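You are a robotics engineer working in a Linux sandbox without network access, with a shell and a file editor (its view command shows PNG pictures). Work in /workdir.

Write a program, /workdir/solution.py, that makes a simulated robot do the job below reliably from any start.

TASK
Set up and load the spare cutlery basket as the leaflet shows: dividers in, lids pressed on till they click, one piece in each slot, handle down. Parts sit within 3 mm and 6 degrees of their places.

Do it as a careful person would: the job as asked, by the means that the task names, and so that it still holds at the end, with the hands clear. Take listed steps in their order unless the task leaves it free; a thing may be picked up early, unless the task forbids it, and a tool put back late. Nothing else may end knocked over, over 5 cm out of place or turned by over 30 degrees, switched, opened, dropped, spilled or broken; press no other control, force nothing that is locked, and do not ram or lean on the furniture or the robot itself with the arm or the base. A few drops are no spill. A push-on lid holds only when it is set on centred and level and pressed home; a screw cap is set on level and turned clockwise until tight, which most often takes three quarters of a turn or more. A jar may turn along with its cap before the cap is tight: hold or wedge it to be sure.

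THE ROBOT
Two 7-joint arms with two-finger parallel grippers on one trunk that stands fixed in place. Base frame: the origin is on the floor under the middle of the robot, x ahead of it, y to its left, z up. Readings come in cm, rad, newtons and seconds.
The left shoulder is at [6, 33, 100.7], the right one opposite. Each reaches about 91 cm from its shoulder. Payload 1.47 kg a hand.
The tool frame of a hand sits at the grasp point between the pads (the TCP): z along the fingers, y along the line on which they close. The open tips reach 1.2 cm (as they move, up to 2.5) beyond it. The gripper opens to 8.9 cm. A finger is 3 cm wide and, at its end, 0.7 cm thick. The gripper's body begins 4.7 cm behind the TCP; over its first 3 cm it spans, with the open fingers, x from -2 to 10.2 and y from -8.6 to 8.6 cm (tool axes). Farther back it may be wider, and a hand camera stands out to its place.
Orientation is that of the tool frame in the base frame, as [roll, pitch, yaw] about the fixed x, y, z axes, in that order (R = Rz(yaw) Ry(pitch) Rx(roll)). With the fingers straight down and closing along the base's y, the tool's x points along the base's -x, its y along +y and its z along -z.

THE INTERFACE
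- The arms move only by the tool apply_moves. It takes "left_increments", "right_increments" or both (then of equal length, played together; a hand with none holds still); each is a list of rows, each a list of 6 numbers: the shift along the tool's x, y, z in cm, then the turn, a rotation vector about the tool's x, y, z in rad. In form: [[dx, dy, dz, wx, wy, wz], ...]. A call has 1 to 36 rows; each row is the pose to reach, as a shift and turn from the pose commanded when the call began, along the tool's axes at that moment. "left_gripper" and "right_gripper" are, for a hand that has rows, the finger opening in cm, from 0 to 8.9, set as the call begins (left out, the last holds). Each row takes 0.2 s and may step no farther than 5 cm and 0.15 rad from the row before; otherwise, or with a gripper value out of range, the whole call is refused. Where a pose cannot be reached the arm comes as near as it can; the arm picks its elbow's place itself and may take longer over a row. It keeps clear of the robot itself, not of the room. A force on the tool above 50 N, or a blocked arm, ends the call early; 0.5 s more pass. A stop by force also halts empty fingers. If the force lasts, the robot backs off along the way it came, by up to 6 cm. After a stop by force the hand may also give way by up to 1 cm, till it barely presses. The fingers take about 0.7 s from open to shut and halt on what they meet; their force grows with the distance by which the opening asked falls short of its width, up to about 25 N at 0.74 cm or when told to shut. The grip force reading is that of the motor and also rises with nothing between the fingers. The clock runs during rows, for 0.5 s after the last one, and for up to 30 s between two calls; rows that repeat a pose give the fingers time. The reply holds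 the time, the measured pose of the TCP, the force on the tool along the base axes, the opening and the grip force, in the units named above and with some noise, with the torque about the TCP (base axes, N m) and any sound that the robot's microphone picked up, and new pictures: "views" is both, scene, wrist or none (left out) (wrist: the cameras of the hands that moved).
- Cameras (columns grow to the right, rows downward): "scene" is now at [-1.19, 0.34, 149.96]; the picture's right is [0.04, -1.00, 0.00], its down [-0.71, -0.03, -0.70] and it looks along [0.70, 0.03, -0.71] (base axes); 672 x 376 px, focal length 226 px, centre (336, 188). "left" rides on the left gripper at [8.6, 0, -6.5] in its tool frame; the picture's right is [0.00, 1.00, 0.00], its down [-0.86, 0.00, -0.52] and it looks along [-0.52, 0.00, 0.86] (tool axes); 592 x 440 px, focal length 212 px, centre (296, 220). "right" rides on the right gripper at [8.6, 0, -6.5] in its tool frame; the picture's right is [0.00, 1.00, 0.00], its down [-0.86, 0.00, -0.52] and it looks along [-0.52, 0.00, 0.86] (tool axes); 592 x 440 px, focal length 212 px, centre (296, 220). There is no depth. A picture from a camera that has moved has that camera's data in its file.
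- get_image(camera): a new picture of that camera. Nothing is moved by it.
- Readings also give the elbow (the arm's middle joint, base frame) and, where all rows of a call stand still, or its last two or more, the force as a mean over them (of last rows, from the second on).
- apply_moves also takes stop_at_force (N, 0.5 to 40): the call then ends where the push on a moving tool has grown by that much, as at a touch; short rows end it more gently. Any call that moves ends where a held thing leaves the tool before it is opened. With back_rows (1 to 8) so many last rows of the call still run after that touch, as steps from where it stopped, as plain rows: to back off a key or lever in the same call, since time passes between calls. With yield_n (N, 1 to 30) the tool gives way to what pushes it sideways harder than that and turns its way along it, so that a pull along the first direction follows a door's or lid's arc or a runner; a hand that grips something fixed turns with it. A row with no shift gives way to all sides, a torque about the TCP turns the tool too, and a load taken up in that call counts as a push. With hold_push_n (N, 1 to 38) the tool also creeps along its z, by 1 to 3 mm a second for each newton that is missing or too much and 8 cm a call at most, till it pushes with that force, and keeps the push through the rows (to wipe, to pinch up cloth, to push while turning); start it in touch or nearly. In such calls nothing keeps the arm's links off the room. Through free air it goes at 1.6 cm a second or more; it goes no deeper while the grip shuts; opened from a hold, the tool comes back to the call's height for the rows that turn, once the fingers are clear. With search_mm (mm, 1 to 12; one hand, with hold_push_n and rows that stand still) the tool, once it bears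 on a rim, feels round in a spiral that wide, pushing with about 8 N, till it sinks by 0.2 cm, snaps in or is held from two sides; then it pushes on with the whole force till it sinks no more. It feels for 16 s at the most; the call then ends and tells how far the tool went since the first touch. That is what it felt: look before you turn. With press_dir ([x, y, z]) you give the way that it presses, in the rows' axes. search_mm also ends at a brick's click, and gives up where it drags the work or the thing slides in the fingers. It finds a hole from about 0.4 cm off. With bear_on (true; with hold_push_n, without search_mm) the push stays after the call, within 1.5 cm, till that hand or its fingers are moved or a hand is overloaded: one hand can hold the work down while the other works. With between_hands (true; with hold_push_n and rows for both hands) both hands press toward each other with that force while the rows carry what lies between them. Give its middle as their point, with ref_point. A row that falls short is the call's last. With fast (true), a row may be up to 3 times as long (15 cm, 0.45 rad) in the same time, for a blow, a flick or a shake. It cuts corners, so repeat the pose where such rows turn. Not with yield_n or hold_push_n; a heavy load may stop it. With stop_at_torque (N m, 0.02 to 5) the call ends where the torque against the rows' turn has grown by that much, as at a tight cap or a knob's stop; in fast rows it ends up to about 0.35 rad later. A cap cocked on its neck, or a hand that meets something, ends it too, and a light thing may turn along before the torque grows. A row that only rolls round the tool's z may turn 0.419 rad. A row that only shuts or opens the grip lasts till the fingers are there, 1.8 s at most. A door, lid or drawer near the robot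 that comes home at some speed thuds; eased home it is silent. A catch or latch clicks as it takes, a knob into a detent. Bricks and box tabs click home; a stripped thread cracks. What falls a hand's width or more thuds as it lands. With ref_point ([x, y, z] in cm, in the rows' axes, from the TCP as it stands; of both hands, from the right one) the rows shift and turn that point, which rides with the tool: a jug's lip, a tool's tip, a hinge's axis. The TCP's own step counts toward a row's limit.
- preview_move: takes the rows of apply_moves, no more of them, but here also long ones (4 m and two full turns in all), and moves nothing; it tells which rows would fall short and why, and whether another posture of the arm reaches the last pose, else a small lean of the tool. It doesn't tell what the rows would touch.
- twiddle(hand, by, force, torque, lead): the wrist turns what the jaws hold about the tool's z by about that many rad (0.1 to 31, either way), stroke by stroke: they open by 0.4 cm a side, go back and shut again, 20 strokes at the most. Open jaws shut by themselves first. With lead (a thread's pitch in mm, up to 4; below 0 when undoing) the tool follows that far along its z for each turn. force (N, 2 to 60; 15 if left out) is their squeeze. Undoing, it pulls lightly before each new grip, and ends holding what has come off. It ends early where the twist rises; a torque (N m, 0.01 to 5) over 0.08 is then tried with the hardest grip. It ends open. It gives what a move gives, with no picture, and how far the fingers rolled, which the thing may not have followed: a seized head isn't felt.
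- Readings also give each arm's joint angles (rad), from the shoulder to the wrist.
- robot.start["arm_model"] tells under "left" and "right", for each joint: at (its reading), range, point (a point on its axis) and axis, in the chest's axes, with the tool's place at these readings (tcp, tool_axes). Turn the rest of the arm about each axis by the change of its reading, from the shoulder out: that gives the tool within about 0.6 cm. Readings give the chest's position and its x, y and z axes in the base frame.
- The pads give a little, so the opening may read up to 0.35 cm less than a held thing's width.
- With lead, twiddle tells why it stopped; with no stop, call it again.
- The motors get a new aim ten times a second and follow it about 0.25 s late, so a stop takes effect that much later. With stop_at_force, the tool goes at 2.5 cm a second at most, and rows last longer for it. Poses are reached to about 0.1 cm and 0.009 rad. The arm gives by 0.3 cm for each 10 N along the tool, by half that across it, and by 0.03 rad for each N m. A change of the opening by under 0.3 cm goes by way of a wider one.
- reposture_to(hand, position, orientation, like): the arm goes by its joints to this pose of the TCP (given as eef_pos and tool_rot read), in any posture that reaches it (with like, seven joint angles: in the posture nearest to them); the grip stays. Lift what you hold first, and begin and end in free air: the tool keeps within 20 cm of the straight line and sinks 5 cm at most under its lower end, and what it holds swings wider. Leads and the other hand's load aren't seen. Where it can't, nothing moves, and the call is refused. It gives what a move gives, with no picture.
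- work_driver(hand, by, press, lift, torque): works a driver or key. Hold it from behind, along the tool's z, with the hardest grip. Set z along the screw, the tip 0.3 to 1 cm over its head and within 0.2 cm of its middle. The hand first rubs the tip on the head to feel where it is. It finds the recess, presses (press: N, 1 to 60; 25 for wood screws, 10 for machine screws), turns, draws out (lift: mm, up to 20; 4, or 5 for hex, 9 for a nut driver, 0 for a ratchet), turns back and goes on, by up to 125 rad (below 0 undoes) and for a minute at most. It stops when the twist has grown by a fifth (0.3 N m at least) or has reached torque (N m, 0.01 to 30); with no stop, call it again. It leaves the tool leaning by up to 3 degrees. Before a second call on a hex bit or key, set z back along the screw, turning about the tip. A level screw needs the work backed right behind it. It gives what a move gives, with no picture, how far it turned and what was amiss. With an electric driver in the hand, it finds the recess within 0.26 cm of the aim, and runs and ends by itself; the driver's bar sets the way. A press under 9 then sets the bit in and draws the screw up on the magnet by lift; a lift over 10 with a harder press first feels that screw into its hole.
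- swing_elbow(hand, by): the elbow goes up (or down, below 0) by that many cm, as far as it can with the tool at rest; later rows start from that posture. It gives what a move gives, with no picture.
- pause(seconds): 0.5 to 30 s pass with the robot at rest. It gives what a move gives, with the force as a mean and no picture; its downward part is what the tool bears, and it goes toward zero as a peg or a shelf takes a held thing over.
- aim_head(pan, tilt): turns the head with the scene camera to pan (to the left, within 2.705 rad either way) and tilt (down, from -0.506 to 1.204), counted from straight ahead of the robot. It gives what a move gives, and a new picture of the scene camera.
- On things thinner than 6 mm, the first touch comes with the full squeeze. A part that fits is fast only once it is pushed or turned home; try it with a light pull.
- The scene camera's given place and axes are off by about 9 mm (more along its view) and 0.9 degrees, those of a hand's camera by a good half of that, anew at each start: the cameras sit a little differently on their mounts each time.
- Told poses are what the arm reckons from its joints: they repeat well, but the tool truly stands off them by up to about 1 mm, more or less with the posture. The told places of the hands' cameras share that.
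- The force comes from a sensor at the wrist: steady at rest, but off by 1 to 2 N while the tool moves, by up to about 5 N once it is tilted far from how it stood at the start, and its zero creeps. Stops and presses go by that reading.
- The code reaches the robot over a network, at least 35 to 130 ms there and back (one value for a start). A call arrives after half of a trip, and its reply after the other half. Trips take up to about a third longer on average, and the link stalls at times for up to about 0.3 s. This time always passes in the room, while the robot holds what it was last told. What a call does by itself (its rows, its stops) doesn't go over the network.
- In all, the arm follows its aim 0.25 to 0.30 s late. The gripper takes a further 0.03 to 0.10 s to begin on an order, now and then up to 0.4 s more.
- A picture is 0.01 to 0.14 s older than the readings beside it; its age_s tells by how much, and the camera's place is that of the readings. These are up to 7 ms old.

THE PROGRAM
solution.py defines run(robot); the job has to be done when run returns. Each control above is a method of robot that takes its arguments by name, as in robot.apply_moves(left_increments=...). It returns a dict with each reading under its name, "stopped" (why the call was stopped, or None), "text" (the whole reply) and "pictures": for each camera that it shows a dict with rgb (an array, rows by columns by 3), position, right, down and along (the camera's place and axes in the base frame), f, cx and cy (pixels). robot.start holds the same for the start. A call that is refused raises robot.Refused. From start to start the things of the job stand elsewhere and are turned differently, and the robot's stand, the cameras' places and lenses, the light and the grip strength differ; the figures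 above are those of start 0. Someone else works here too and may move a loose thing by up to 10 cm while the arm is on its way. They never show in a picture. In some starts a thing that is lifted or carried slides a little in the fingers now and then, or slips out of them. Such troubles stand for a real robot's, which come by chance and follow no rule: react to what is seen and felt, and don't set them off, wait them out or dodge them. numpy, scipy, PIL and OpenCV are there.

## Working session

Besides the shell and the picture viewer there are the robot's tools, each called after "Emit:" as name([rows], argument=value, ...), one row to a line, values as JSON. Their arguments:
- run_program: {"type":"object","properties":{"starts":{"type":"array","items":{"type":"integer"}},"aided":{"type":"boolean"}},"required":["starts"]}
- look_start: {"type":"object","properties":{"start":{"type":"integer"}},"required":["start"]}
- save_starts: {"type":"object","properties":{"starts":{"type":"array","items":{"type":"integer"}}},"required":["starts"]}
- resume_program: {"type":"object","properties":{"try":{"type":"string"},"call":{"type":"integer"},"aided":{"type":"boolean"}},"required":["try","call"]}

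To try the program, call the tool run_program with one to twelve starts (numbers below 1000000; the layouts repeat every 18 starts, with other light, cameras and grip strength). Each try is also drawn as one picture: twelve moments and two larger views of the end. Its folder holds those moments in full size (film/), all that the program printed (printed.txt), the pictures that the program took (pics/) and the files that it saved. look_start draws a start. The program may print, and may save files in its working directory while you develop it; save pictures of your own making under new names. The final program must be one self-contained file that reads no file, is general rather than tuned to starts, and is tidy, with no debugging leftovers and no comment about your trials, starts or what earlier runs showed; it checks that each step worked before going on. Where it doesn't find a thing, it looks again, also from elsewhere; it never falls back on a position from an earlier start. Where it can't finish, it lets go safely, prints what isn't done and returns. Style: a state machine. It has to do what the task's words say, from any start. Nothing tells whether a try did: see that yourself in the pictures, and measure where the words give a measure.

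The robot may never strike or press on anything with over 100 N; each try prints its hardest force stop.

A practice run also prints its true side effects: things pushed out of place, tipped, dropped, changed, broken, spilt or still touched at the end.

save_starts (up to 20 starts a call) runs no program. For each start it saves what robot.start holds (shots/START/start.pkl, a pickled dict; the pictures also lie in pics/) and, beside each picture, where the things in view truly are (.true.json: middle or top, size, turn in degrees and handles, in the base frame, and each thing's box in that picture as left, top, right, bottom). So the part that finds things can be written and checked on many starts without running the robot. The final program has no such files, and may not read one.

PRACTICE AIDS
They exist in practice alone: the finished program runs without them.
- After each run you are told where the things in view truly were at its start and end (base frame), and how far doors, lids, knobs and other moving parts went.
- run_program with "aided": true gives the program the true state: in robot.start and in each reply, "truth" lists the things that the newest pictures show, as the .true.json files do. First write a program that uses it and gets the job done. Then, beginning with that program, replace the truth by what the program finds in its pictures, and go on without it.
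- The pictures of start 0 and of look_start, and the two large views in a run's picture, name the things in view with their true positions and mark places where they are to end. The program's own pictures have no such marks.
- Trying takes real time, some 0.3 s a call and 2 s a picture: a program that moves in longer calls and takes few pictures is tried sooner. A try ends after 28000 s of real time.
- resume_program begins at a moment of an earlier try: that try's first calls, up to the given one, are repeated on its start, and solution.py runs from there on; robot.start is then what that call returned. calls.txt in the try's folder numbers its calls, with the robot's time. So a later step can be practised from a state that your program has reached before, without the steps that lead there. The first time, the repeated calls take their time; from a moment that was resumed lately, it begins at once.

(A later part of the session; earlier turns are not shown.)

```bash
cd /workdir; cat src/d_arm.py src/e_bench.py
```

```text
# ---------------------------------------------------------------- moving

class Trouble(Exception):
    """A step did not go as planned."""


class Refusal(Trouble):
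    """The robot would not make a move."""


class Part:
    """One part: its kind, and its pose on the table or, while it is held, in the tool frame."""

    def __init__(self, kind, pose):
        self.kind, self.pose = kind, pose

    def boxes(self, frame=np.eye(4), margin=0.0):
        return boxes_at(frame @ self.pose, self.kind.boxes, margin)


class Linkage:
    """An arm's joints: where they put the tool, and which angles suit a pose best."""

    # The easy range of each joint, the strain per radian beyond it, and the strain per radian within.
    EASY = np.array([(-1.4, -0.9, -1.0, 1.15, -1.5, -0.9, -2.5), (1.4, 1.3, 1.0, 2.7, 1.5, 1.8, 2.5)])
    BEYOND = np.array((1.0, 1.0, 1.0, 3.3, 1.0, 2.0, 3.0))
    WITHIN = np.array((0.05, 0.05, 0.45, 0.0, 0.3, 0.05, 0.1))
    SEEDS = np.array([(0, 0.3, 0, 1.7, swivel, bend, roll) for swivel, bend in ((0, 1), (1.3, 0.6), (-1.3, 0.6))
                      for roll in (-2, 0, 2)], float)

    def __init__(self, model, chest):
        self.rest, self.limits = np.array(model["at"]), np.array(model["range"]).T + ((0.12,), (-0.12,))
        self.limits[0, 3] = 0.7
        self.points = placed(chest, model["point"])
        self.axes = unit(np.array(model["axis"])) @ chest[:3, :3].T
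        self.tool = chest @ pose_of(model["tcp"], np.transpose(model["tool_axes"]))

    def forward(self, angles):
        """For each row of angles: the tool's pose, and each joint's point and axis."""
        frames, points, axes = np.tile(np.eye(4), (len(angles), 1, 1)), [], []
        for point, axis, change in zip(self.points, self.axes, (angles - self.rest).T):
            points.append(frames[:, :3, :3] @ point + frames[:, :3, 3])
            axes.append(frames[:, :3, :3] @ axis)
            joint = np.tile(np.eye(4), (len(angles), 1, 1))
            joint[:, :3, :3] = Rotation.from_rotvec(change[:, None] * axis).as_matrix()
            joint[:, :3, 3] = point - joint[:, :3, :3] @ point
            frames = frames @ joint
        return frames @ self.tool, np.stack(points, 1), np.stack(axes, 1)

    def solve(self, goals, angles, ease=(3.0,) * 22):
        """From these angles on, reach each goal, easing the joints on the way; gives angles and strains."""
        for weight in (*ease, *[0.003] * 8):
            tools, points, axes = self.forward(angles)
            twist = Rotation.from_matrix(goals[:, :3, :3] @ tools[:, :3, :3].transpose(0, 2, 1)).as_rotvec()
            miss = np.c_[goals[:, :3, 3] - tools[:, :3, 3], 20 * twist]
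            effect = np.concatenate([np.cross(axes, tools[:, None, :3, 3] - points), 20 * axes], 2)
            beyond = angles - np.clip(angles, *self.EASY)
            slope = self.BEYOND ** 2 * beyond + self.WITHIN ** 2 * angles
            stiffness = weight * (self.BEYOND ** 2 * (beyond != 0) + self.WITHIN ** 2) + 1
            step = np.linalg.solve(effect @ effect.transpose(0, 2, 1) + stiffness[:, None] * np.eye(7),
                                   effect @ miss[..., None] - weight * slope[..., None])[..., 0]
            angles = np.clip(angles + step / np.maximum(np.abs(step).max(1, keepdims=True) / 0.4, 1), *self.limits)
        strains = ((self.BEYOND * beyond) ** 2 + (self.WITHIN * angles) ** 2).sum(1)
        return angles, np.where(np.linalg.norm(miss, axis=1) < 0.15, strains, np.inf)

    def postures(self, goals):
        """For each goal, the angles and strains of the postures that the seeds lead to."""
        angles, strains = self.solve(np.repeat(goals, len(self.SEEDS), 0), np.tile(self.SEEDS, (len(goals), 1)))
        return angles.reshape(len(goals), -1, 7), strains.reshape(len(goals), -1)

    def strains(self, goals):
        """How hard each goal is to reach: about 0 if easy, over 2 if awkward, infinite if out of reach."""
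        return self.postures(goals)[1].min(1)


class Link:
    """The robot's controls, and the newest readings."""

    def __init__(self, robot):
        self.robot, self.readings = robot, dict(robot.start)

    def call(self, control, **arguments):
        try:
            reply = getattr(self.robot, control)(**arguments)
        except self.robot.Refused as refusal:
            raise Refusal(f"{control} was refused: {refusal}") from None
        self.readings.update(reply)
        return reply


class Arm:
    """One arm, with its camera and what it holds."""

    # How far to rise before a swing, to sink after it, and to draw back toward the robot for it.
    DETOURS = ((0, 0, 0), (0, 5, 0), (5, 0, 0), (5, 5, 0), (10, 0, 0), (10, 5, 0), (5, 10, 0), (10, 10, 0), (10, 5, 6),
               (10, 10, 6), (16, 5, 0), (16, 10, 0), (16, 10, 10), (22, 10, 0), (22, 18, 0), (22, 18, 10),
               (22, 22, 16))

    def __init__(self, link, side):
        readings = link.readings
        self.link, self.side, self.sign = link, side, 1 if side == "left" else -1
        self.linkage = Linkage(readings["arm_model"][side],
                               pose_of(readings["chest position"], np.transpose(readings["chest axes"])))
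        self.correction, self.load, self.heard = np.eye(4), None, ""
        self.scatter = np.zeros(3)

    def reading(self, name):
        return np.array(self.link.readings[f"{self.side}_{name}"], float)

    @property
    def pose(self):
        return pose_of(self.reading("eef_pos"), Rotation.from_euler("xyz", self.reading("tool_rot")).as_matrix())

    @property
    def opening(self):
        return float(self.reading("gripper_width"))

    @property
    def aim(self):
        """The pose last commanded, from which rows count: the tool stands a little off it."""
        return shift(*-self.scatter) @ self.pose

    def boxes(self):
        """The hand and what it holds, in the tool frame."""
        return hand_boxes(self.opening) + (self.load.boxes() if self.load else [])

    def holding_at(self, pose):
        """The tool's pose that brings the load to this pose."""
        return pose @ inverse(self.load.pose)

    def feel_load(self, lower, view):
        """The load's origin hangs that much lower than it seemed, on the same line of sight."""
        pose = self.pose @ self.load.pose
        sight = (pose - self.pose @ inverse(view.tool) @ view.camera)[:3, 3]
        self.load.pose = inverse(self.pose) @ shift(*sight * -lower / sight[2]) @ pose

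    def look(self):
        picture = self.link.call("get_image", camera=self.side)["pictures"][self.side]
        return View(picture, self.pose, self.opening, self.correction)

    def order(self, control, goal, **arguments):
        """Give an order that moves the arm to a goal; tells whether a force stopped it."""
        reply = self.link.call(control, **arguments)
        miss = self.pose[:3, 3] - goal[:3, 3]
        self.scatter = 0.65 * miss * (np.linalg.norm(miss) < 0.2)
        self.heard += reply["text"]
        if self.load and ("left the tool" in reply["text"] or self.opening < 0.15):
            self.load = None
            raise Trouble("the part slipped out of the fingers")
        if "left the tool" in reply["text"]:
            raise Trouble("the move ended early")
        if "out of reach" in reply["text"]:
            raise Trouble(f"the {self.side} arm fell short")
        if reply["stopped"] and "stop_at_force" not in arguments:
            raise Trouble(f"the {self.side} arm was stopped: {reply['stopped']}")
        return bool(reply["stopped"])

    def move(self, *legs, grip=None, limit=None):
        """Go straight to each (pose, cm per row) in turn; tells whether a touch of limit N ended it."""
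        waypoints = [self.aim]
        for goal, pace in legs:
            start, step = waypoints[-1], step_between(waypoints[-1], goal)
            count = int(np.ceil(max(np.linalg.norm(step[:3]) / pace, np.linalg.norm(step[3:]) / 0.1) - 1e-3))
            waypoints += [start @ nudge(step * (index + 1) / count) for index in range(count)]
        waypoints = waypoints[1:] + waypoints[-1:]
        options = {"stop_at_force": limit} if limit else {}
        if grip is not None:
            options[f"{self.side}_gripper"] = grip
        for first in range(0, len(waypoints), 36):
            rows = waypoints[first:first + 36]
            options[f"{self.side}_increments"] = [step_between(self.aim, pose).tolist() for pose in rows]
            if self.order("apply_moves", rows[-1], **options):
                return True
        return False

    def open(self, opening):
        self.load = None
        if abs(self.opening - opening) > 0.3:
            self.move(grip=opening)

    def close(self, load, width):
        """Shut the fingers on a part of this width."""
        self.move(grip=0.0)
        if not max(width - 0.4, 0.2) < self.opening < width + 0.3:
            raise Trouble(f"the fingers did not get hold of the {load.kind.name}")
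        self.load = load

    def travel(self, goal, obstacles):
        """Swing by the joints to a pose, with straight moves before and after as far as need be."""
        starts = np.array([shift(-back, 0, rise) @ self.pose for rise, _, back in self.DETOURS])
        ends = np.array([shift(-back / 2, 0, fall) @ goal for _, fall, back in self.DETOURS])
        now = np.tile(self.reading("joint angles"), (len(starts), 1))
        firsts, first_strains = self.linkage.solve(starts, now, ease=(0.003,) * 6)
        choices, strains = self.linkage.postures(np.array([goal]))
        choice = np.argmin(strains[0] + 0.12 * np.abs(choices[0] - now[0]).max(1))
        lasts, last_strains = self.linkage.solve(ends, np.tile(choices[0, choice], (len(ends), 1)), ease=(3.0,) * 4)
        points = skin(self.boxes(), 1.5)

        def room(tools):
            return clearance(np.vstack([placed(tool, points) for tool in tools]), obstacles)

        for wanted, (index, (rise, fall, back)) in product((3.0, 1.5), enumerate(self.DETOURS)):
            if np.isinf(last_strains[index]) or (rise and np.isinf(first_strains[index])):
                continue
            swing = self.linkage.forward(np.linspace(firsts[index], lasts[index], 24))[0]
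            needed = min(wanted, room(swing[:1]) - 0.2, room(swing[-1:]) - 0.2)
            if needed < 1.0 or room(swing) < needed:
                continue
            if rise:
                self.move((raised(starts[0], rise - back / 2), 3.5), (starts[index], 3.5))
            try:
                self.order("reposture_to", ends[index], hand=self.side, position=ends[index][:3, 3].tolist(),
                           orientation=Rotation.from_matrix(goal[:3, :3]).as_euler("xyz").tolist(),
                           like=lasts[index].tolist())
            except Refusal:
                continue
            if fall:
                self.move((raised(goal, fall - back / 4), 3.0), (goal, 3.0))
            return
        raise Trouble(f"the {self.side} arm found no free way")


# ---------------------------------------------------------------- what is known of the table

TABLE = box((25, 130), (-90, 90), (MAT_Z - 10, MAT_Z))
# The room that the leaflet may take up, in the frame of the basket as first found.
LEAFLET = box((10.5, 45), (-35, 35), (0, 27))


def camera_at(place, way, lean):
    """The tool's pose that puts its camera at a place, toward the heading way and leaning that way."""
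    return shift(*place) @ turn("z", way) @ hand_over(0, 0, lean, depth=0) @ shift(-8.6, 0, 6.5)


def middle_of(part):
    return placed(part.pose, part.kind.boxes[0].pose[:3, 3])


def settled(pose):
    """A part's measured pose, taken as level unless it clearly tilts."""
    return pose if pose[2, 2] < np.cos(np.radians(3.5)) else levelled(pose, pose[2, 3])


class Bench:
    """The basket, the parts that are in it and those that are loose, as last seen."""

    def __init__(self):
        self.basket = self.home = self.front = None
        self.loose, self.holders, self.fitted = [], [], []

    def obstacles(self, but=None):
        """Everything on the table but one loose part."""
        if self.basket is None:
            return [box((25, 130), (-90, 90), (MAT_Z, MAT_Z + 12))]
        boxes = self.holders + boxes_at(self.home, [LEAFLET]) + boxes_at(self.basket, BASKET.body)
        boxes += [one for part in self.fitted for one in part.boxes(self.basket)]
        return boxes + [one for part in self.loose if part is not but for one in part.boxes()]

    def note_loose(self, parts):
        """Take these for the loose parts; the first ones seen also tell where the stands and rails are."""
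        self.loose = sorted(parts, key=lambda part: -part.pose[1, 3])
        if self.front is None:
            self.holders = [one for part in parts for one in boxes_at(settled(part.pose), part.kind.holder)]
            dividers = [part.pose[:3, 3] for part in parts if part.kind is DIVIDER]
            self.front = shift(*np.median(dividers or [placed(self.basket, (-16, 0, 0))], axis=0))

    def standing(self, frame):
        """The boxes of the cutlery that stands in the basket."""
        return [one for part in self.fitted if part.kind in PIECES for one in part.boxes(frame)]

    def fit_basket(self, view, guess, spread, screens=()):
        assembly = Assembly([(part.kind, part.pose) for part in self.fitted if part.kind not in PIECES])
        return refine(view, guess, assembly, spread, list(screens) + self.standing(guess), 10.0, shift(z=BASKET.top))

    def find_basket(self, view, centre):
        """Look for the basket all round a place; tells whether it is there."""
        guesses = guess_baskets(view, centre) + ([] if self.basket is None else [self.basket])
        fits = [self.fit_basket(view, guess, (1, 1, 0.7, 1, 1, 3)) for guess in guesses]
        pose, share = max(fits, key=lambda fit: fit.share, default=(None, 0))
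        if share > 0.55:
            self.basket = levelled(pose @ shift(z=BASKET.top), MAT_Z)
            self.home = self.basket if self.home is None else self.home
        return share > 0.55

    def sight_basket(self, view, screens=()):
        """The basket's pose as this picture shows it."""
        fit = self.fit_basket(view, self.basket, (0.5, 0.5, 0.15, 0.3, 0.3, 2), screens)
        if fit.share < 0.5:
            raise Trouble("the basket is not where it was")
        self.basket = levelled(fit.pose @ shift(z=BASKET.top), MAT_Z)
        return levelled(fit.pose @ shift(z=BASKET.top), fit.pose[2, 3])


def crowding(points, obstacles, wanted):
    """A cost for points that come nearer to something than wanted; infinite where they touch."""
    room = clearance(points, obstacles)
    return 3 * max(1 - room / wanted, 0) if room > 0 else np.inf


def reach_costs(arm, tools, rise):
    """The arm's strain at each tool pose and that much above it, whichever is more."""
    goals = np.array([(tool, raised(tool, rise)) for tool in tools])
    return arm.linkage.strains(goals.reshape(-1, 4, 4)).reshape(-1, 2).max(1)


def grip_costs(arm, pose, grips):
    """How well the arm can hold a part at this pose with each grip."""
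    return reach_costs(arm, [pose @ grip.tool for grip in grips], 10) + [grip.dislike for grip in grips]


def cheapest(options, costs, aim):
    if not np.isfinite(costs).any():
        raise Trouble(f"there is no way to {aim}")
    return options[int(np.argmin(costs))]
```

```bash
cd /workdir; cat src/f_job.py
```

```text
# ---------------------------------------------------------------- the job

class State(Enum):
    FIND_BASKET = auto()
    CALIBRATE = auto()
    SEARCH = auto()
    CHOOSE = auto()
    PICK = auto()
    RELAY = auto()
    INSERT_DIVIDER = auto()
    SET_LID = auto()
    PRESS_LID = auto()
    HAND_OVER = auto()
    INSERT_PIECE = auto()
    RECOVER = auto()
    FINISH = auto()
    DONE = auto()


# Which arm takes which loose part, by which end and grip, and whether only to pass it to the other arm.
Plan = namedtuple("Plan", "arm part flip grip relay")

MOST_TROUBLES = 5


class Job:
    """The state machine.  Each state has a method of its name, which gives the next state."""

    def __init__(self, robot):
        link = Link(robot)
        self.arms = [Arm(link, "left"), Arm(link, "right")]
        self.bench, self.todo = Bench(), list(STEPS)
        self.parked, self.calibrated = [], []
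        self.plan = self.arm = None
        self.troubles = self.searches = 0

    def run(self, state=State.FIND_BASKET):
        while state is not State.DONE:
            try:
                state = getattr(self, state.name.lower())()
            except Trouble as trouble:
                print(f"{self.todo[0].label if self.todo else 'at the end'}: {trouble}")
                self.troubles += 1
                state = State.RECOVER

    # ------------------------------------------------------------ helpers

    @property
    def step(self):
        return self.todo[0]

    def other(self, arm):
        return self.arms[arm is self.arms[0]]

    def go(self, arm, goal):
        """Bring one hand to a pose, with the other out of the way unless it offers a part."""
        other = self.other(arm)
        if not other.load:
            self.park(other)
        self.parked = [side for side in self.parked if side != arm.side]
        arm.travel(goal, [TABLE] + self.bench.obstacles() + boxes_at(other.pose, other.boxes()))

    def park(self, arm):
        if arm.side not in self.parked:
            other = self.other(arm)
            arm.travel(camera_at((40, 40 * arm.sign, MAT_Z + 39), -40 * arm.sign, 15),
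                       [TABLE] + self.bench.obstacles() + boxes_at(other.pose, other.boxes()))
            self.parked.append(arm.side)

    def look_from(self, place):
        """A picture straight down from a place, by the hand that gets there best."""
        arms = [arm for arm in self.arms if arm.load] or self.arms
        options = [(arm, camera_at(place, way, 31)) for arm in arms for way in (0, -35 * arm.sign)]
        costs = [arm.linkage.strains(np.array([tool]))[0] + 0.02 * abs(place[1] - 33 * arm.sign)
                 + 0.01 * abs(heading(tool)) for arm, tool in options]
        arm, tool = cheapest(options, costs, "look there")
        if not arm.load:
            arm.open(0.0)
        self.go(arm, tool)
        return arm.look()

    def sight_load(self, arm, view, spread, screens=(), reach=10.0, shape=None):
        """Measure how the load sits in the fingers; it may have slid, most of all about their pads."""
        kind, pose = arm.load.kind, arm.pose @ arm.load.pose
        pads = shift(*placed(inverse(arm.load.pose), (0, 0, 1.5)))
        fit = refine(view, pose, shape or kind, spread, screens, reach, pads)
        if fit.share < 0.35:
            raise Trouble(f"the {kind.name} does not sit in the fingers as it should")
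        arm.load.pose = inverse(arm.pose) @ fit.pose

    def step_done(self, pose):
        self.bench.fitted.append(Part(self.todo.pop(0).kind, pose))
        self.troubles = self.searches = 0
        return State.CHOOSE

    # ------------------------------------------------------------ finding

    def find_basket(self):
        middle = np.array((68, -4)) if self.bench.basket is None else self.bench.basket[:2, 3]
        for x, y in middle + ((0, 0), (0, 24), (0, -24), (10, 0), (-10, 0)):
            if self.bench.find_basket(self.look_from((x - 14, y, MAT_Z + 40)), (x, y)):
                return self.use_load() if self.arm and self.arm.load else State.CALIBRATE
        raise Trouble("the basket is nowhere to be seen")

    def calibrate(self):
        """Each hand looks at the basket's rim from several sides, to learn how its camera sits."""
        for arm in sorted(self.arms, key=lambda arm: arm.side in self.parked):
            if arm.side in self.calibrated:
                continue
            side = arm.sign
            tools = [camera_at(placed(self.bench.basket, (x, y * side, BASKET.top + z)), way * side, lean)
                     for x, y, z, way, lean in ((-5, 2, 20, 0, 31), (-10, 10, 20, -90, 45),
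                                                (-18, 4, 13, -170, -35), (-11, 13, 17, 90, -10))]
            arm.open(0.0)
            views = []
            for tool, strain in zip(tools, arm.linkage.strains(np.array(tools))):
                if np.isfinite(strain):
                    self.go(arm, tool)
                    views.append(arm.look())
            arm.correction, fit = calibrate(views, self.bench.basket)
            if len(views) < 2 or fit.share < 0.5:
                raise Trouble(f"the {arm.side} camera's pictures of the basket do not agree")
            self.bench.basket = levelled(fit.pose, MAT_Z)
            self.calibrated.append(arm.side)
        return State.SEARCH

    def search(self):
        """Look the table over for loose parts, each time from other places."""
        x, z, y = ((-21, 32, 33), (-12, 38, 26), (-26, 27, 38))[self.searches % 3]
        self.searches += 1
        kinds, parts = {step.kind for step in self.todo}, []
        stretches = [(y, 33), (0, 0), (-y, -33)]
        for camera_y, middle_y in stretches[::-1] if "left" in self.parked else stretches:
            view = self.look_from(placed(self.bench.home, (x, camera_y, z)))
            centre, size = placed(self.bench.home, (-8, middle_y, 0))[:2], (24, 26 if middle_y else 16)
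            for kind in kinds:
                for pose in find_parts(view, kind, centre, size, self.bench.basket):
                    part = Part(kind, pose)
                    if clearance([middle_of(part)], [one for known in parts for one in known.boxes()]) > 0.6:
                        parts.append(part)
        self.bench.note_loose(parts)
        return State.CHOOSE

    # ------------------------------------------------------------ taking a part

    def choose(self):
        """Settle the part, arm and grip for the next step."""
        if not self.todo:
            return State.FINISH
        kind, place = self.step.kind, self.bench.basket @ self.step.place
        parts = [part for part in self.bench.loose if part.kind is kind]
        if not parts and self.searches < 3:
            return State.SEARCH
        if not parts:
            raise Trouble(f"no loose {kind.name} is to be seen")
        plans, costs = [], []
        for rank, part in enumerate(parts):
            grips, obstacles = kind.grips(part.pose), self.bench.obstacles(but=part)
            last_grips = kind.head_grips() if kind in PIECES else grips
            for arm in self.arms:
                own, others = (grip_costs(one, place, last_grips) for one in (arm, self.other(arm)))
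                direct, relayed = (others.min(), own.min()) if kind in PIECES else (own, others.min())
                for flip in (0,) if kind in PIECES else (0, 180):
                    pose = settled(part.pose) @ turn("z", flip)
                    taking = grip_costs(arm, pose, grips) + rank + [
                        crowding(placed(pose @ grip.tool, skin(hand_boxes(kind.opening))), obstacles, 0.6)
                        for grip in grips]
                    for relay, finishing in ((False, direct), (True, relayed + 3)):
                        plans += [Plan(arm, part, flip, grip, relay) for grip in range(len(grips))]
                        costs += list(taking + finishing)
            if min(costs) < rank + 4.5:
                break
        self.plan = cheapest(plans, costs, f"take a {kind.name}")
        self.arm = self.plan.arm
        return State.PICK

    def pick(self):
        """Look at the part again from just above, then take it."""
        arm, part, flip, grip, _ = self.plan
        kind, planned = part.kind, settled(part.pose) @ turn("z", flip)
        arm.open(kind.opening)
        self.go(arm, raised(planned @ kind.grips(planned)[grip].tool, 9))
        centre = middle_of(part)
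        seen = [Part(kind, pose)
                for pose in find_parts(arm.look(), kind, centre[:2], (9, 9), self.bench.basket, planned)]
        near = [one for one in seen if np.linalg.norm(middle_of(one) - centre) < 2]
        if not near:
            raise Trouble(f"the {kind.name} is not where it was")
        ends = [settled(near[0].pose) @ turn("z", way) for way in ((0,) if kind in PIECES else (0, 180))]
        part.pose = min(ends, key=lambda pose: apart(pose, planned)[1])
        if apart(part.pose, planned)[1] > 15:
            return State.CHOOSE
        tool = part.pose @ kind.grips(part.pose)[grip].tool
        arm.move((raised(tool, 3), 3))
        if arm.move((raised(tool, 0.6), 0.5), (tool, 0.2), limit=4):
            if arm.pose[2, 3] > tool[2, 3] + 0.4:
                raise Trouble(f"the fingers met something above the {kind.name}")
            arm.move((raised(arm.pose, 0.08), 1))
        tool = raised(tool, arm.pose[2, 3] - tool[2, 3])
        arm.close(Part(kind, inverse(tool) @ part.pose), kind.width)
        self.bench.loose.remove(part)
        arm.move((raised(tool, 2), 1), (raised(tool, 6), 2.5))
        return self.use_load()

    def use_load(self):
        """The state that goes on with the part in the hand."""
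        if self.arm is not self.plan.arm:
            return State.INSERT_PIECE
        if self.plan.relay:
            return State.RELAY
        return {DIVIDER: State.INSERT_DIVIDER, LID: State.SET_LID}.get(self.step.kind, State.HAND_OVER)

    def relay(self):
        self.lay_down(self.arm, self.other(self.arm))
        return State.CHOOSE

    def lay_down(self, arm, taker):
        """Set the load on a free spot before the basket, where the taker can pick it up."""
        kind, obstacles = arm.load.kind, self.bench.obstacles()
        if kind in PIECES:
            lying, ways = shift(-kind.length / 2, 0, kind.half_thickness), (90, -90)
        else:
            lying, ways = np.eye(4), (0, 60, -60)
        spots = [levelled(self.bench.front @ shift(x, y), MAT_Z) @ turn("z", way) @ lying
                 for x in (0, -2.5) for y in range(-24, 25, 6) for way in ways]
        points = skin(hand_boxes(arm.opening + 1.4) + arm.load.boxes())
        costs = np.array([crowding(placed(arm.holding_at(spot), points), obstacles, 1.0) for spot in spots])
        costs += reach_costs(arm, [arm.holding_at(spot) for spot in spots], 6)
        for index in np.flatnonzero(np.isfinite(costs)):
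            costs[index] += grip_costs(taker, spots[index], kind.grips(spots[index])).min()
            costs[index] += 0.02 * np.linalg.norm(spots[index][:2, 3] - arm.pose[:2, 3])
        spot = cheapest(spots, costs, f"lay the {kind.name} down")
        tool = arm.holding_at(spot)
        self.go(arm, raised(tool, 6))
        fingers = placed(tool, skin(hand_boxes(arm.opening)))[:, 2].min()
        tool = raised(tool, max(MAT_Z - fingers, 0))
        arm.move((raised(tool, 1.5), 2.5))
        arm.move((raised(tool, 0.6), 0.5), (raised(tool, -1), 0.15), limit=3)
        arm.open(arm.opening + 1.4)
        self.bench.loose.insert(0, Part(kind, spot))
        arm.move((raised(tool, 8), 3))

    # ------------------------------------------------------------ dividers and lids

    def insert_divider(self):
        arm, place = self.arm, self.step.place
        mouth = BASKET.top - BASKET.floor
        before = raised(arm.holding_at(self.bench.basket @ place @ shift(-17.5)), mouth + 2)
        self.go(arm, before)
        for aside in ((0, 0), (0.12, 0), (-0.12, 0), (0, 0.12), (0, -0.12)):
            self.sight_load(arm, arm.look(), (0.4, 0.15, 0.1, 0.1, 0.3, 0.5))
            arm.move((raised(arm.holding_at(self.bench.basket @ place), mouth + 2), 3))
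            basket = self.bench.sight_basket(arm.look(), arm.load.boxes(arm.pose, 0.15))
            seat = arm.holding_at(basket @ shift(*aside) @ place)
            arm.move((raised(seat, mouth + 0.5), 1))
            if not arm.move((raised(seat, mouth - 1.2), 0.15), limit=4):
                break
            arm.move((raised(seat, mouth + 2), 1), (before, 3))
        else:
            raise Trouble("the divider does not go into its grooves")
        arm.move((raised(seat, 0.6), 0.5), (raised(seat, -0.4), 0.15), limit=6)
        if arm.pose[2, 3] > seat[2, 3] + 0.4:
            raise Trouble("the divider sticks half way")
        arm.open(DIVIDER.opening)
        arm.move((raised(seat, 8), 3))
        view = arm.look()
        goal = self.bench.sight_basket(view) @ place
        fit = refine(view, goal, DIVIDER, (0.1, 0.3, 0.3, 0.1, 2, 2), reach=4.0, pivot=shift(z=DIVIDER.top))
        if fit.share < 0.4 or apart(fit.pose, goal)[0] > 0.5:
            raise Trouble("the divider is not seen in its grooves")
        return self.step_done(place)

    def set_lid(self):
        """Lower the lid over its two pegs; if it comes to rest on top of them, lift it and aim anew."""
        arm, place = self.arm, self.step.place
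        self.go(arm, raised(arm.holding_at(self.bench.basket @ place), 3.5))
        for aside in ((0, 0), (0, 0), (0, 0), (0.25, 0), (-0.25, 0), (0, 0.25), (0, -0.25)):
            view = arm.look()
            self.sight_load(arm, view, (0.4, 0.2, 0.3, 1, 5, 1))
            basket = self.bench.sight_basket(view, arm.load.boxes(arm.pose, 0.15))
            seat = arm.holding_at(basket @ shift(*aside) @ place)
            distance, angle = apart(arm.pose, raised(seat, 3.2))
            if distance < 0.9 and angle < 2.5:
                arm.heard = ""
                arm.move((raised(seat, 1.3), 1))
                arm.move((raised(seat, -0.3), 0.1), limit=5)
                if arm.pose[2, 3] < seat[2, 3] + 0.5:
                    break
            arm.move((raised(seat, 3), 1))
        else:
            raise Trouble("the lid does not go over its pegs")
        arm.open(LID.opening)
        arm.move((raised(seat, 7), 3))
        return State.PRESS_LID

    def sight_lid(self, arm):
        """The basket's pose, and that of the lid of this step in the basket's frame."""
        view, place = arm.look(), self.step.place
        basket = self.bench.sight_basket(view, boxes_at(self.bench.basket @ place, LID.boxes, 0.2))
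        fit = refine(view, basket @ place, LID, (0.4, 0.4, 0.4, 3, 3, 3))
        if fit.share < 0.5:
            raise Trouble("the lid is not seen on the basket")
        return basket, inverse(basket) @ fit.pose

    def press_lid(self):
        """Press on the lid's middle, beside the slot, till it clicks."""
        arm, place = self.arm, self.step.place
        basket, lid = self.sight_lid(arm)
        if np.linalg.norm((lid - place)[:2, 3]) > 0.35:
            raise Trouble("the lid lies off its place")
        presses = [Grip(hand_over(1.5 * np.cos(np.radians(lean)), LID.top + corner_drop(lean), lean), dislike)
                   for lean, dislike in ((20, 0.0), (30, 0.2), (42, 0.6))]
        tool = basket @ place @ cheapest(presses, grip_costs(arm, basket @ place, presses), "press the lid").tool
        arm.move((raised(tool, 4), 3), grip=2.6)
        for force in (20, 30):
            arm.move((raised(tool, 0.9), 2))
            arm.move((raised(tool, -1.5), 0.12), limit=force)
            if "snap" in arm.heard or "click" in arm.heard:
                break
        else:
            raise Trouble("the lid did not click")
        arm.move((raised(tool, 7) @ shift(-5), 3))
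        lid = self.sight_lid(arm)[1]
        if apart(lid, place)[0] > 0.35:
            raise Trouble("the lid is not home")
        return self.step_done(shift(*lid[:2, 3], BASKET.top))

    # ------------------------------------------------------------ cutlery

    def hand_over(self):
        """One hand offers the piece level over the mat, and the other takes it by the head."""
        giver, taker = self.arm, self.other(self.arm)
        kind, obstacles = giver.load.kind, [TABLE] + self.bench.obstacles()
        opening, grips = kind.head.width + 1.2, kind.head_grips()
        hand = skin(hand_boxes(opening))
        giving = boxes_at(inverse(giver.load.pose), hand_boxes(kind.opening))
        costs = grip_costs(taker, self.bench.basket @ self.step.place, grips)
        costs += [crowding(placed(grip.tool, hand), giving, 1.5) for grip in grips]
        grip = cheapest(grips, costs, "take the piece over").tool
        offers = [levelled(self.bench.front @ shift(0, y), MAT_Z + 7) @ turn("z", way * taker.sign) @ shift(-9)
                  for y in range(-12, 13, 6) for way in (90, 110)]
        points = np.vstack([placed(grip, hand), skin(giving)])
        costs = reach_costs(giver, [giver.holding_at(offer) for offer in offers], 5)
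        costs += reach_costs(taker, [offer @ grip for offer in offers], 8)
        costs += [crowding(placed(offer, points), obstacles, 2.5) + 0.01 * abs(abs(heading(offer)) - 90)
                  for offer in offers]
        offer = cheapest(offers, costs, "offer the piece")
        self.go(giver, giver.holding_at(offer))
        taker.open(opening)
        self.go(taker, offer @ grip @ shift(z=-5.5))
        hands = [one for arm in self.arms for one in boxes_at(arm.pose, hand_boxes(arm.opening), 0.15)]
        self.sight_load(giver, giver.look(), (0.4, 0.2, 0.1, 0.5, 1, 0.7), hands)
        self.sight_load(giver, taker.look(), (0.15, 0.2, 0.1, 0.3, 3, 0.3), hands, 14.0, kind.head)
        piece = giver.pose @ giver.load.pose
        tool = piece @ grip
        taker.move((tool @ shift(z=-3.5), 2))
        if taker.move((tool, 0.5), limit=4):
            raise Trouble("the fingers met the piece's head")
        taker.close(Part(kind, inverse(grip)), kind.head.width)
        giver.open(kind.opening)
        giver.move((raised(giver.pose, 6) @ shift(z=-1), 2.5))
        self.arm = taker
        return State.INSERT_PIECE

    def insert_piece(self):
        """Lower the handle into its slot leaning, one corner first; draw that to the walls and right it."""
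        arm, kind, place = self.arm, self.step.kind, self.step.place
        lid_place = next(part.pose for part in self.bench.fitted
                         if part.kind is LID and abs(part.pose[1, 3] - place[1, 3]) < 1)
        slot = shift(place[0, 3], 0, BASKET.floor - BASKET.top) @ turn("y", -90)
        mouth = BASKET.top + LID.top - BASKET.floor
        corner = shift(place[0, 3] - kind.half_thickness, -kind.width / 2, LID.top)

        def holding(x, y, z, lean=1.0):
            """The tool's pose for the handle's corner this far from its place in the slot's mouth."""
            leaning = corner @ shift(x, y, z) @ turn("y", -14 * lean) @ turn("x", 10 * lean) @ inverse(corner)
            return arm.holding_at(lid @ leaning @ raised(slot, mouth))

        lid = self.bench.basket @ lid_place
        self.go(arm, holding(-10.5 - place[0, 3], 0, 3.5))
        view = arm.look()
        self.sight_load(arm, view, (0.01, 0.1, 0.12, 2, 4, 2), reach=14.0)
        self.bench.sight_basket(view, arm.load.boxes(arm.pose, 0.15))
        basket = self.bench.basket
        lid = basket @ lid_place
        arm.move((holding(LID.slots[-1] - place[0, 3], 0.35, 3.3), 2.5), (holding(0.33, 0.35, 1.5), 1.5))
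        for x in (0.33, 0.33, 0.0, 0.6):
            view = arm.look()
            self.sight_load(arm, view, (0.01, 0.05, 0.05, 1, 1.5, 1), reach=6.0)
            lid, share = refine(view, basket @ lid_place, LID, (0.15, 0.15, 0.01, 0.01, 0.01, 0.5),
                                arm.load.boxes(arm.pose, 0.15) + self.bench.standing(basket), 5.0)
            if share < 0.4:
                raise Trouble("the slot is not where it was")
            if arm.move((holding(x, 0.35, 0.5), 0.4), (holding(x, 0.35, -0.7), 0.1), limit=2.5):
                arm.feel_load(0.8 * (arm.pose - holding(x, 0.35, -0.19))[2, 3], view)
            z = (arm.pose - holding(x, 0.35, 0))[2, 3]
            righting = [(holding(-0.2, -0.2, z - 0.6 * share, 1 - share), 2) for share in (0.25, 0.5, 0.75, 1)]
            if not arm.move((holding(-0.2, -0.2, z), 0.15), *righting, (holding(0, 0, z - 1.4, 0), 0.3), limit=7):
                break
            arm.move((raised(arm.pose, 1.5), 0.5), (holding(0.33, 0.35, 1.5), 1.5))
        else:
            raise Trouble("the handle does not go into its slot")
        seat = arm.holding_at(lid @ slot)
        opening = kind.head.width + 1.0
        hand, standing = skin(hand_boxes(opening), 0.4), self.bench.standing(basket)
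        height = next((height for height in np.arange(0.2, 4, 0.25)
                       if clearance(placed(raised(seat, height), hand), standing) > 0.4), 4.0)
        arm.move((raised(seat, height), 0.5), limit=5)
        if arm.pose[2, 3] > seat[2, 3] + height + 2:
            raise Trouble("the handle sticks in its slot")
        arm.open(opening)
        arm.move((arm.pose @ shift(z=-4), 2), (raised(arm.pose @ shift(z=-6), 2), 2.5))
        view = arm.look()
        piece = self.bench.sight_basket(view) @ lid_place @ slot
        face = [(x, y, kind.half_thickness) for x in mouth + np.array((0.5, 0.75, 1.0)) for y in (-0.3, 0, 0.3)]
        if np.median(view.tint_at(kind.tint, placed(piece, face))) < 8:
            raise Trouble("the piece is not seen in its slot")
        return self.step_done(lid_place @ slot)

    # ------------------------------------------------------------ trouble, and the end

    def recover(self):
        """Get the hands clear, then take stock of the table anew."""
        if self.troubles > MOST_TROUBLES:
            return State.FINISH
        for arm in self.arms:
            if arm.side not in self.parked:
                self.back_off(arm)
        self.searches = 0
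        return State.FIND_BASKET

    def back_off(self, arm):
        """Rise straight up till the hand and its load are clear of the table and the lids."""
        lowest = placed(arm.pose, skin(arm.boxes()))[:, 2].min()
        rise = MAT_Z + BASKET.top + 4 - lowest
        if not arm.load and arm.opening < 1.5 and rise > 0:
            arm.open(2.4)
        if rise > 0:
            arm.move((raised(arm.pose, rise), 2))

    def finish(self):
        undone = [step.label for step in self.todo]
        print("Not done: " + ", ".join(undone) if undone else "The basket is set up and loaded.")
        for arm in self.arms:
            try:
                if arm.load:
                    self.lay_down(arm, arm)
                self.park(arm)
            except Trouble as trouble:
                print(f"The {arm.side} hand stays where it is: {trouble}")
        return State.DONE


def run(robot):
    Job(robot).run()
```

```bash
cd /workdir; cat src/c_vision.py
```

```text
# ---------------------------------------------------------------- seeing

# Weights of red, green and blue that bring a colour out against the brown mat and the wood.
TINTS = {"grey": (-0.5, 0, 1), "blue": (-0.5, 0, 0.5), "red": (0.45, -1, 0.55), "yellow": (-0.45, 1, -0.55),
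         "green": (-0.45, 1, -0.55), "orange": (0.5, 0, -0.5)}
# The middle and half width of a colour's hues (degrees), and its least saturation.
HUES = {"blue": (224, 26, 0.30), "red": (-3, 15, 0.28), "yellow": (54, 13, 0.52), "green": (122, 44, 0.20)}

# A part's pose, and the share of its edges in view that the picture bears out.
Fit = namedtuple("Fit", "pose share")


class View:
    """A picture of a hand camera, with the camera's and the tool's pose."""

    def __init__(self, picture, tool, opening, correction):
        axes = np.array([picture["right"], picture["down"], picture["along"]], float).T
        self.told = pose_of(picture["position"], Rotation.from_matrix(axes).as_matrix())
        self.camera, self.tool = self.told @ correction, tool
        self.focal, self.centre = picture["f"], np.array([picture["cx"], picture["cy"]]) - 0.5
        rgb = np.asarray(picture["rgb"], np.float32)
        self.rgb = cv2.GaussianBlur(rgb, (0, 0), 0.7)
        self.sharp = cv2.cvtColor(self.rgb, cv2.COLOR_RGB2YCrCb)
        self.hand = boxes_at(tool, [one for one in hand_boxes(opening) if one.pose[0, 3] < 2], 0.15)

    def project(self, points, camera=None):
        local = placed(inverse(self.camera if camera is None else camera), points)
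        return local[..., :2] / np.maximum(local[..., 2:], 0.01) * self.focal + self.centre

    def on_level(self, pixels, z):
        """Where the rays through some pixels meet the level z."""
        rays = np.c_[(pixels - self.centre) / self.focal, np.ones(len(pixels))] @ self.camera[:3, :3].T
        return self.camera[:3, 3] + rays * (z - self.camera[2, 3]) / np.minimum(rays[:, 2:], -1e-3)

    def shows(self, points, boxes=(), camera=None):
        """Which points are in the picture, with neither the hand nor these boxes before them."""
        camera = self.camera if camera is None else camera
        pixels = self.project(points, camera)
        inside = (pixels > 3).all(1) & (pixels < np.array(self.rgb.shape[1::-1]) - 4).all(1)
        return inside & ~hidden(camera[:3, 3], points, self.hand + list(boxes))

    def tint(self, name):
        return self.rgb @ np.array(TINTS[name], np.float32)

    def tint_at(self, name, points):
        return sample(self.tint(name), self.project(points)[None])[0]

    def coloured(self, name):
        """The pixels that have a handle's colour."""
        middle, width, least = HUES[name]
        red, green, blue = cv2.split(self.rgb)
        hue = np.degrees(np.arctan2(3 ** 0.5 * (green - blue), 2 * red - green - blue))
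        saturation = np.ptp(self.rgb, axis=2) / (self.rgb.max(2) + 10)
        amount = self.tint(name) * ((np.abs((hue - middle + 180) % 360 - 180) < width) & (saturation > least))
        return amount > np.maximum(0.35 * cv2.dilate(amount, np.ones((9, 9))), 11)


def sample(image, pixels):
    pixels = pixels.astype(np.float32)
    return cv2.remap(image, pixels[..., 0], pixels[..., 1], cv2.INTER_CUBIC, borderMode=cv2.BORDER_REPLICATE)


def drops_across(image, pixels, normals, reach):
    """Offsets along each normal, in quarter pixels, and by how much the image falls there."""
    offsets = np.arange(-reach - 0.5, reach + 0.51, 0.25)
    line = pixels[:, None] + offsets[:, None] * normals[:, None]
    sideways = (normals[:, ::-1] * (0.7, -0.7))[:, None]
    profile = (sample(image, line - sideways) + sample(image, line) + sample(image, line + sideways)) / 3
    return offsets[2:-2], profile[:, :-4] - profile[:, 4:]


def lock_on(image, pixels, normals, reach):
    """Offsets along the normals for the shift, turn and scale that best lay the edges on the image."""
    offsets, drops = drops_across(image, pixels, normals, 2 * reach)
    drops = np.clip(cv2.GaussianBlur(drops, (0, 0), sigmaX=3, sigmaY=0.01), -4, 12)
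    arms = pixels - pixels.mean(0)
    arms /= np.sqrt((arms ** 2).sum(1).mean())
    effects = np.c_[normals, (arms[:, ::-1] * (1, -1) * normals).sum(1), (arms * normals).sum(1)]
    best, size = np.zeros(4), reach
    for count in (2 * int(reach / 1.5) + 1, 7):
        wide, narrow = np.linspace(-size, size, count), np.linspace(-size, size, 7) * (0.4 if size > 2 else 1)
        tries = best + np.stack(np.meshgrid(wide, wide, narrow, narrow), -1).reshape(-1, 4)
        columns = np.clip(np.rint((tries @ effects.T - offsets[0]) * 4).astype(int), 0, len(offsets) - 1)
        scores = drops[np.arange(len(pixels)), columns].mean(1) - 0.02 * np.linalg.norm(tries, axis=1)
        best, size = tries[scores.argmax()], 1.5
    return effects @ best


def match_edges(view, camera, pose, kind, screens, reach):
    """Look for a part's edges in a picture: widely by its colour, or closely by sharp contrast.

    Gives the points found (part's frame), their pixels and normals, and how many were looked for.
    """
    edges = kind.edges(placed(inverse(pose), camera[:3, 3]))

    def seen(points):
        return view.project(placed(pose, points), camera)

    pixels = seen(edges.points)
    normals = unit(seen(edges.points + 0.01 * edges.along) - pixels)[:, ::-1] * (1, -1)
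    normals *= np.sign(((seen(edges.points + 0.01 * edges.out) - pixels) * normals).sum(1))[:, None]
    beside = placed(pose, edges.points + 0.08 * edges.out + (0, 0, 0.03))
    own = boxes_at(pose, kind.boxes) if kind.tint == "grey" else []
    usable = view.shows(beside, list(screens) + own, camera)
    wall = ((seen(edges.points - edges.wall[:, None] * (0, 0, 1)) - pixels) * normals).sum(1)
    if reach < 2:
        usable &= (wall < 0.4) | (wall > 2.5)
    points, pixels, normals = edges.points[usable], pixels[usable], normals[usable]
    if len(points) < 12:
        return points[:0], pixels[:0], normals[:0], len(edges.points)
    if reach < 2:
        offsets, drops = drops_across(view.sharp, pixels, normals, reach)
        strength, least = np.linalg.norm(drops, axis=2), 4.0
    else:
        tint = view.tint(kind.tint)
        pixels = pixels + normals * lock_on(tint, pixels, normals, reach)[:, None]
        offsets, strength = drops_across(tint, pixels, normals, 2.0)
        least = 2.5
    peak = strength[:, 1:-1].argmax(1) + 1
    before, top, after = (strength[np.arange(len(peak)), peak + step] for step in (-1, 0, 1))
    found = (top >= before) & (top >= after) & (top > least)
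    offset = offsets[peak] + 0.125 * (before - after) / np.minimum(before - 2 * top + after, -1e-6)
    return points[found], (pixels + normals * offset[:, None])[found], normals[found], len(points)


def fit_edges(views, arrange, kind, spread, screens, reach, start=0.0):
    """Find the numbers for which a part's edges lie on those in the pictures.

    arrange(view, numbers) gives the camera's and the part's pose; spread is how far each number may
    lie from zero.  Gives the numbers and, for each view, the share of the edge points that agree.
    """
    scaled = start / spread
    for radius in (reach, 3.0, 1.6, 1.3):
        matches = [match_edges(view, *arrange(view, scaled * spread), kind, screens, radius) for view in views]
        weight = 0.13 * np.sqrt(sum(len(match[0]) for match in matches) / len(views) + 1)

        def misses(values):
            gaps = []
            for view, (points, pixels, normals, _) in zip(views, matches):
                camera, pose = arrange(view, values * spread)
                gaps.append(((view.project(placed(pose, points), camera) - pixels) * normals).sum(1))
            return gaps

        def softened(values):
            gaps = np.concatenate(misses(values))
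            return np.r_[gaps / (1 + (gaps / 0.4) ** 2) ** 0.25, weight * values]

        scaled = least_squares(softened, scaled, max_nfev=25).x
    shares = [(np.abs(gaps) < 0.9).sum() / match[3] for gaps, match in zip(misses(scaled), matches)]
    return scaled * spread, shares


def in_radians(spread):
    return np.r_[spread[:3], np.radians(spread[3:])]


def refine(view, pose, kind, spread, screens=(), reach=8.0, pivot=np.eye(4)):
    """Fit a part's pose to a picture; spread is in cm and degrees, along the pivot's axes in the part."""
    def arrange(_, numbers):
        return view.camera, pose @ pivot @ nudge(numbers) @ inverse(pivot)

    numbers, shares = fit_edges([view], arrange, kind, in_radians(spread), screens, reach)
    return Fit(arrange(view, numbers)[1], shares[0])


def match_piece(views, pose, piece, pivot, spans, screens=(), head=True):
    """Try all slides and tilts of a piece in its upright plane; gives the pose that best fits the colours.

    spans are the most that it may have gone along its length, out of its face, and round the pivot.
    """
    ticks = [size * np.arange(-round(span / size), round(span / size) + 1) for span, size in zip(spans, (0.15, 0.2, 1))]
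    steps = np.stack(np.meshgrid(*ticks), -1).reshape(-1, 3)
    changes = np.tile(np.eye(4), (len(steps), 1, 1))
    changes[:, :3, :3] = Rotation.from_euler("y", steps[:, 2:], degrees=True).as_matrix()
    changes[:, [0, 2], 3] = steps[:, :2]
    poses = pose @ pivot @ changes @ inverse(pivot)
    scores = -np.linalg.norm(steps * (1.0, 2.0, 0.15), axis=1)
    for view in views:
        handle = piece.edges(placed(inverse(pose), view.camera[:3, 3]))
        for tint, edges in [(piece.tint, handle), (piece.tint, piece.rivets)] + [("grey", piece.head.rim)] * head:
            usable = view.shows(placed(pose, edges.points), screens)
            if usable.any():
                image, points, out = view.tint(tint), edges.points[usable], 0.17 * edges.out[usable]
                inner, outer = (sample(image, view.project(side @ poses[:, :3, :3].transpose(0, 2, 1)
                                                           + poses[:, None, :3, 3]))
                                for side in (points - out, points + out))
                scores += np.clip((inner - outer) / max(np.percentile(inner - outer, 99), 10), -0.3, 1).sum(1)
    return poses[scores.argmax()]


def twist_of(view, pose, piece):
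    """By how many degrees a piece is turned about its length, from the slant of its handle's end."""
    xs, ys = np.arange(-0.45, 0.6, 0.02), np.linspace(-0.45, 0.45, 11)
    face = np.stack(np.meshgrid(xs, ys, [piece.half_thickness], indexing="ij"), -1)[:, :, 0]
    colour = sample(view.tint(piece.tint), view.project(placed(pose, face)))
    off, on = colour[:5].mean(0), colour[-8:].mean(0)
    lengths = 0.02 * np.clip(1.6 * (colour - off) / np.maximum(on - off, 1) - 0.3, 0, 1).sum(0)
    eye = placed(inverse(pose), view.camera[:3, 3])
    return np.degrees(np.polyfit(ys, lengths, 1)[0] * eye[2] / eye[0])


def calibrate(views, basket):
    """How a camera truly sits on its mount, and the basket's pose, from several views of the rim."""
    def arrange(view, numbers):
        return view.told @ nudge(numbers), basket @ nudge(numbers[6:])

    spread = np.r_[in_radians((0.7, 0.7, 1.2, 1, 1, 1)), in_radians((0.7, 0.7, 0.02, 0.01, 0.01, 1))]
    numbers, shares = np.zeros(12), [0.0]
    for count in range(1, len(views) + 1):
        numbers, shares = fit_edges(views[:count], arrange, BASKET, spread, (), 18.0 if count == 1 else 10.0, numbers)
    return nudge(numbers), Fit(arrange(views[0], numbers)[1], min(shares))


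def scan(view, kind, centre, size, headings):
    """Where a grey part's pattern lies in a stretch of the table, as (likeness, pose), best first."""
    cell = 0.15 if kind is DIVIDER else 0.25
    xs, ys = (middle + np.arange(-half, half, cell) for middle, half in zip(centre, size))
    points = np.stack([*np.meshgrid(xs, ys, indexing="ij"), np.full((len(xs), len(ys)), MAT_Z + kind.top)], -1)
    coarse = points[::3, ::3]
    open_to_view = view.shows(coarse.reshape(-1, 3)).reshape(coarse.shape[:2]).astype(np.float32)
    mask = cv2.resize(open_to_view, points.shape[1::-1], interpolation=cv2.INTER_NEAREST)
    image = sample(view.tint("grey"), view.project(points)) * mask
    across, along = np.meshgrid(*[np.arange(-15, 15.01, cell)] * 2)
    best, best_heading = np.full(image.shape, -1.0), np.zeros(image.shape)

    def summed(picture, kernel):
        return cv2.filter2D(picture, -1, kernel, borderType=cv2.BORDER_CONSTANT)

    for degrees in headings:
        cos, sin = np.cos(np.radians(degrees)), np.sin(np.radians(degrees))
        signs = kind.pattern(cos * along + sin * across, cos * across - sin * along)
        border = int(min(np.argwhere(signs).min(), len(signs) - 1 - np.argwhere(signs).max()))
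        signs = signs[border:len(signs) - border, border:len(signs) - border]
        means, spreads, cover = [], 0.0, 1.0
        for kernel in ((signs > 0), (signs < 0)):
            kernel = (kernel / kernel.sum()).astype(np.float32)
            seen = np.maximum(summed(mask, kernel), 1e-3)
            means.append(summed(image, kernel) / seen)
            spreads = spreads + np.maximum(summed(image ** 2, kernel) / seen - means[-1] ** 2, 0)
            cover = np.minimum(cover, seen)
        contrast = means[0] - means[1]
        likeness = np.where(cover > 0.6, contrast / np.sqrt(contrast ** 2 + 2 * spreads + 100), -1)
        best_heading[likeness > best] = degrees
        best = np.maximum(best, likeness)
    peaks = np.argwhere((best > 0.4) & (best == cv2.dilate(best, np.ones((int(3 / cell) + 1,) * 2))))
    found = [(best[i, j], shift(xs[i], ys[j], MAT_Z) @ turn("z", best_heading[i, j])) for i, j in peaks]
    return sorted(found, key=lambda one: -one[0])


def guess_baskets(view, centre):
    """Rough poses that the basket may have, each with y toward the end that looks more orange."""
    handle = [(x, y, 6.9) for x in (-1.5, 0, 1.5) for y in np.arange(13.4, 15.3, 0.3)]
    return [max((pose, pose @ turn("z", 180)),
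                key=lambda one: np.percentile(view.tint_at("orange", placed(one, handle)), 80))
            for likeness, pose in scan(view, BASKET, centre, (30, 45), range(-88, 92, 4))[:3] if likeness > 0.5]


def find_handles(view, piece):
    """Rough poses of the pieces of one kind that lie on the table, by the colour of their handles."""
    z = MAT_Z + piece.on_rails
    count, labels = cv2.connectedComponents(view.coloured(piece.tint).astype(np.uint8))
    poses = []
    for label in 1 + np.flatnonzero(np.bincount(labels.ravel(), minlength=count)[1:] > 60):
        points = view.on_level(np.argwhere(labels == label)[:, ::-1].astype(float), z)[:, :2]
        along, across = np.linalg.eigh(np.cov(points.T))[1].T[::-1]
        (start, end), (left, right) = (np.percentile(points @ axis, (0.5, 99.5)) for axis in (along, across))
        if 0.8 < (end - start) / piece.handle < 1.2 and 0.7 < right - left < 2.6:
            middle = along * (start + end) / 2 + across * (left + right) / 2
            poses.append(shift(*middle, z) @ turn("z", np.degrees(np.arctan2(along[1], along[0])))
                         @ shift(-piece.handle / 2))
    return poses


def head_likeness(view, piece, pose):
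    """How much greyer the place of the head is than the table just beside it."""
    def greyness(across):
        lengths = np.linspace(piece.handle + 0.4, piece.head_at, 16)
        points = placed(pose, [(x, side * across, 0) for x in lengths for side in (1, -1)])
        red, _, blue = sample(view.rgb, view.project(points)[None])[0].T
        return np.where(view.shows(points), (blue - red) / (blue + red + 20), np.nan)

    gain = greyness(0.12) - greyness(piece.head.width / 2 + 0.5)
    return np.nanmedian(gain) if np.isfinite(gain).sum() > 8 else 0.04


def is_grey(view, kind, pose):
    """Whether the top face of a divider or lid at this pose looks grey."""
    face = placed(pose, [(x, 0, kind.top) for x in (-4.5, -2.2, -1.2, 1.2, 2.2, 4.5)])
    red, _, blue = np.median(sample(view.rgb, view.project(face)[None])[0], axis=0)
    return 0.85 * red < blue < 1.45 * red + 10


def find_parts(view, kind, centre, size, basket, expected=None):
    """The poses of the loose parts of one kind in a stretch of the table, the surest first.

    Only a close look, at a part that is expected there, tells its height and how it tilts.
    """
    screens, fits, free = boxes_at(basket, BASKET.body), [], 0.1 if expected is None else 1.0
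    if kind in PIECES:
        for pose in find_handles(view, kind):
            fit = refine(view, pose, kind, (1, 1, 0.6 * free, 2 * free, 3 * free, 5), screens, 5.0,
                         shift(kind.handle / 2))
            both = (fit.pose, fit.pose @ shift(kind.handle) @ turn("z", 180))
            fits.append(Fit(max(both, key=lambda one: head_likeness(view, kind, one)), fit.share))
    else:
        step, spread = (6, (1, 1, 0.5, 3, 3, 6)) if kind is LID else (3, (1, 1, 0.05, 0.1, 0.3, 3))
        guesses = [pose for likeness, pose in scan(view, kind, centre, size, range(0, 180, step))[:12] if likeness > 0.75]
        for pose in guesses + ([] if expected is None else [expected]):
            if clearance(placed(pose, [(0, 0, 1)]), screens) > 2.5 and is_grey(view, kind, pose):
                fits.append(refine(view, pose, kind, spread, screens, 4.0))
    poses, least = [], 0.3 if kind in PIECES else 0.85 if kind is DIVIDER and expected is None else 0.6
    for pose, share in sorted(fits, key=lambda fit: -fit.share):
        middle = placed(pose, [kind.boxes[0].pose[:3, 3]])
        taken = [one for other in poses for one in boxes_at(other, kind.boxes)]
        if share > least and (np.abs(middle[0, :2] - centre) < size).all() and clearance(middle, screens + taken) > 0.5:
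            poses.append(pose)
    return poses
```

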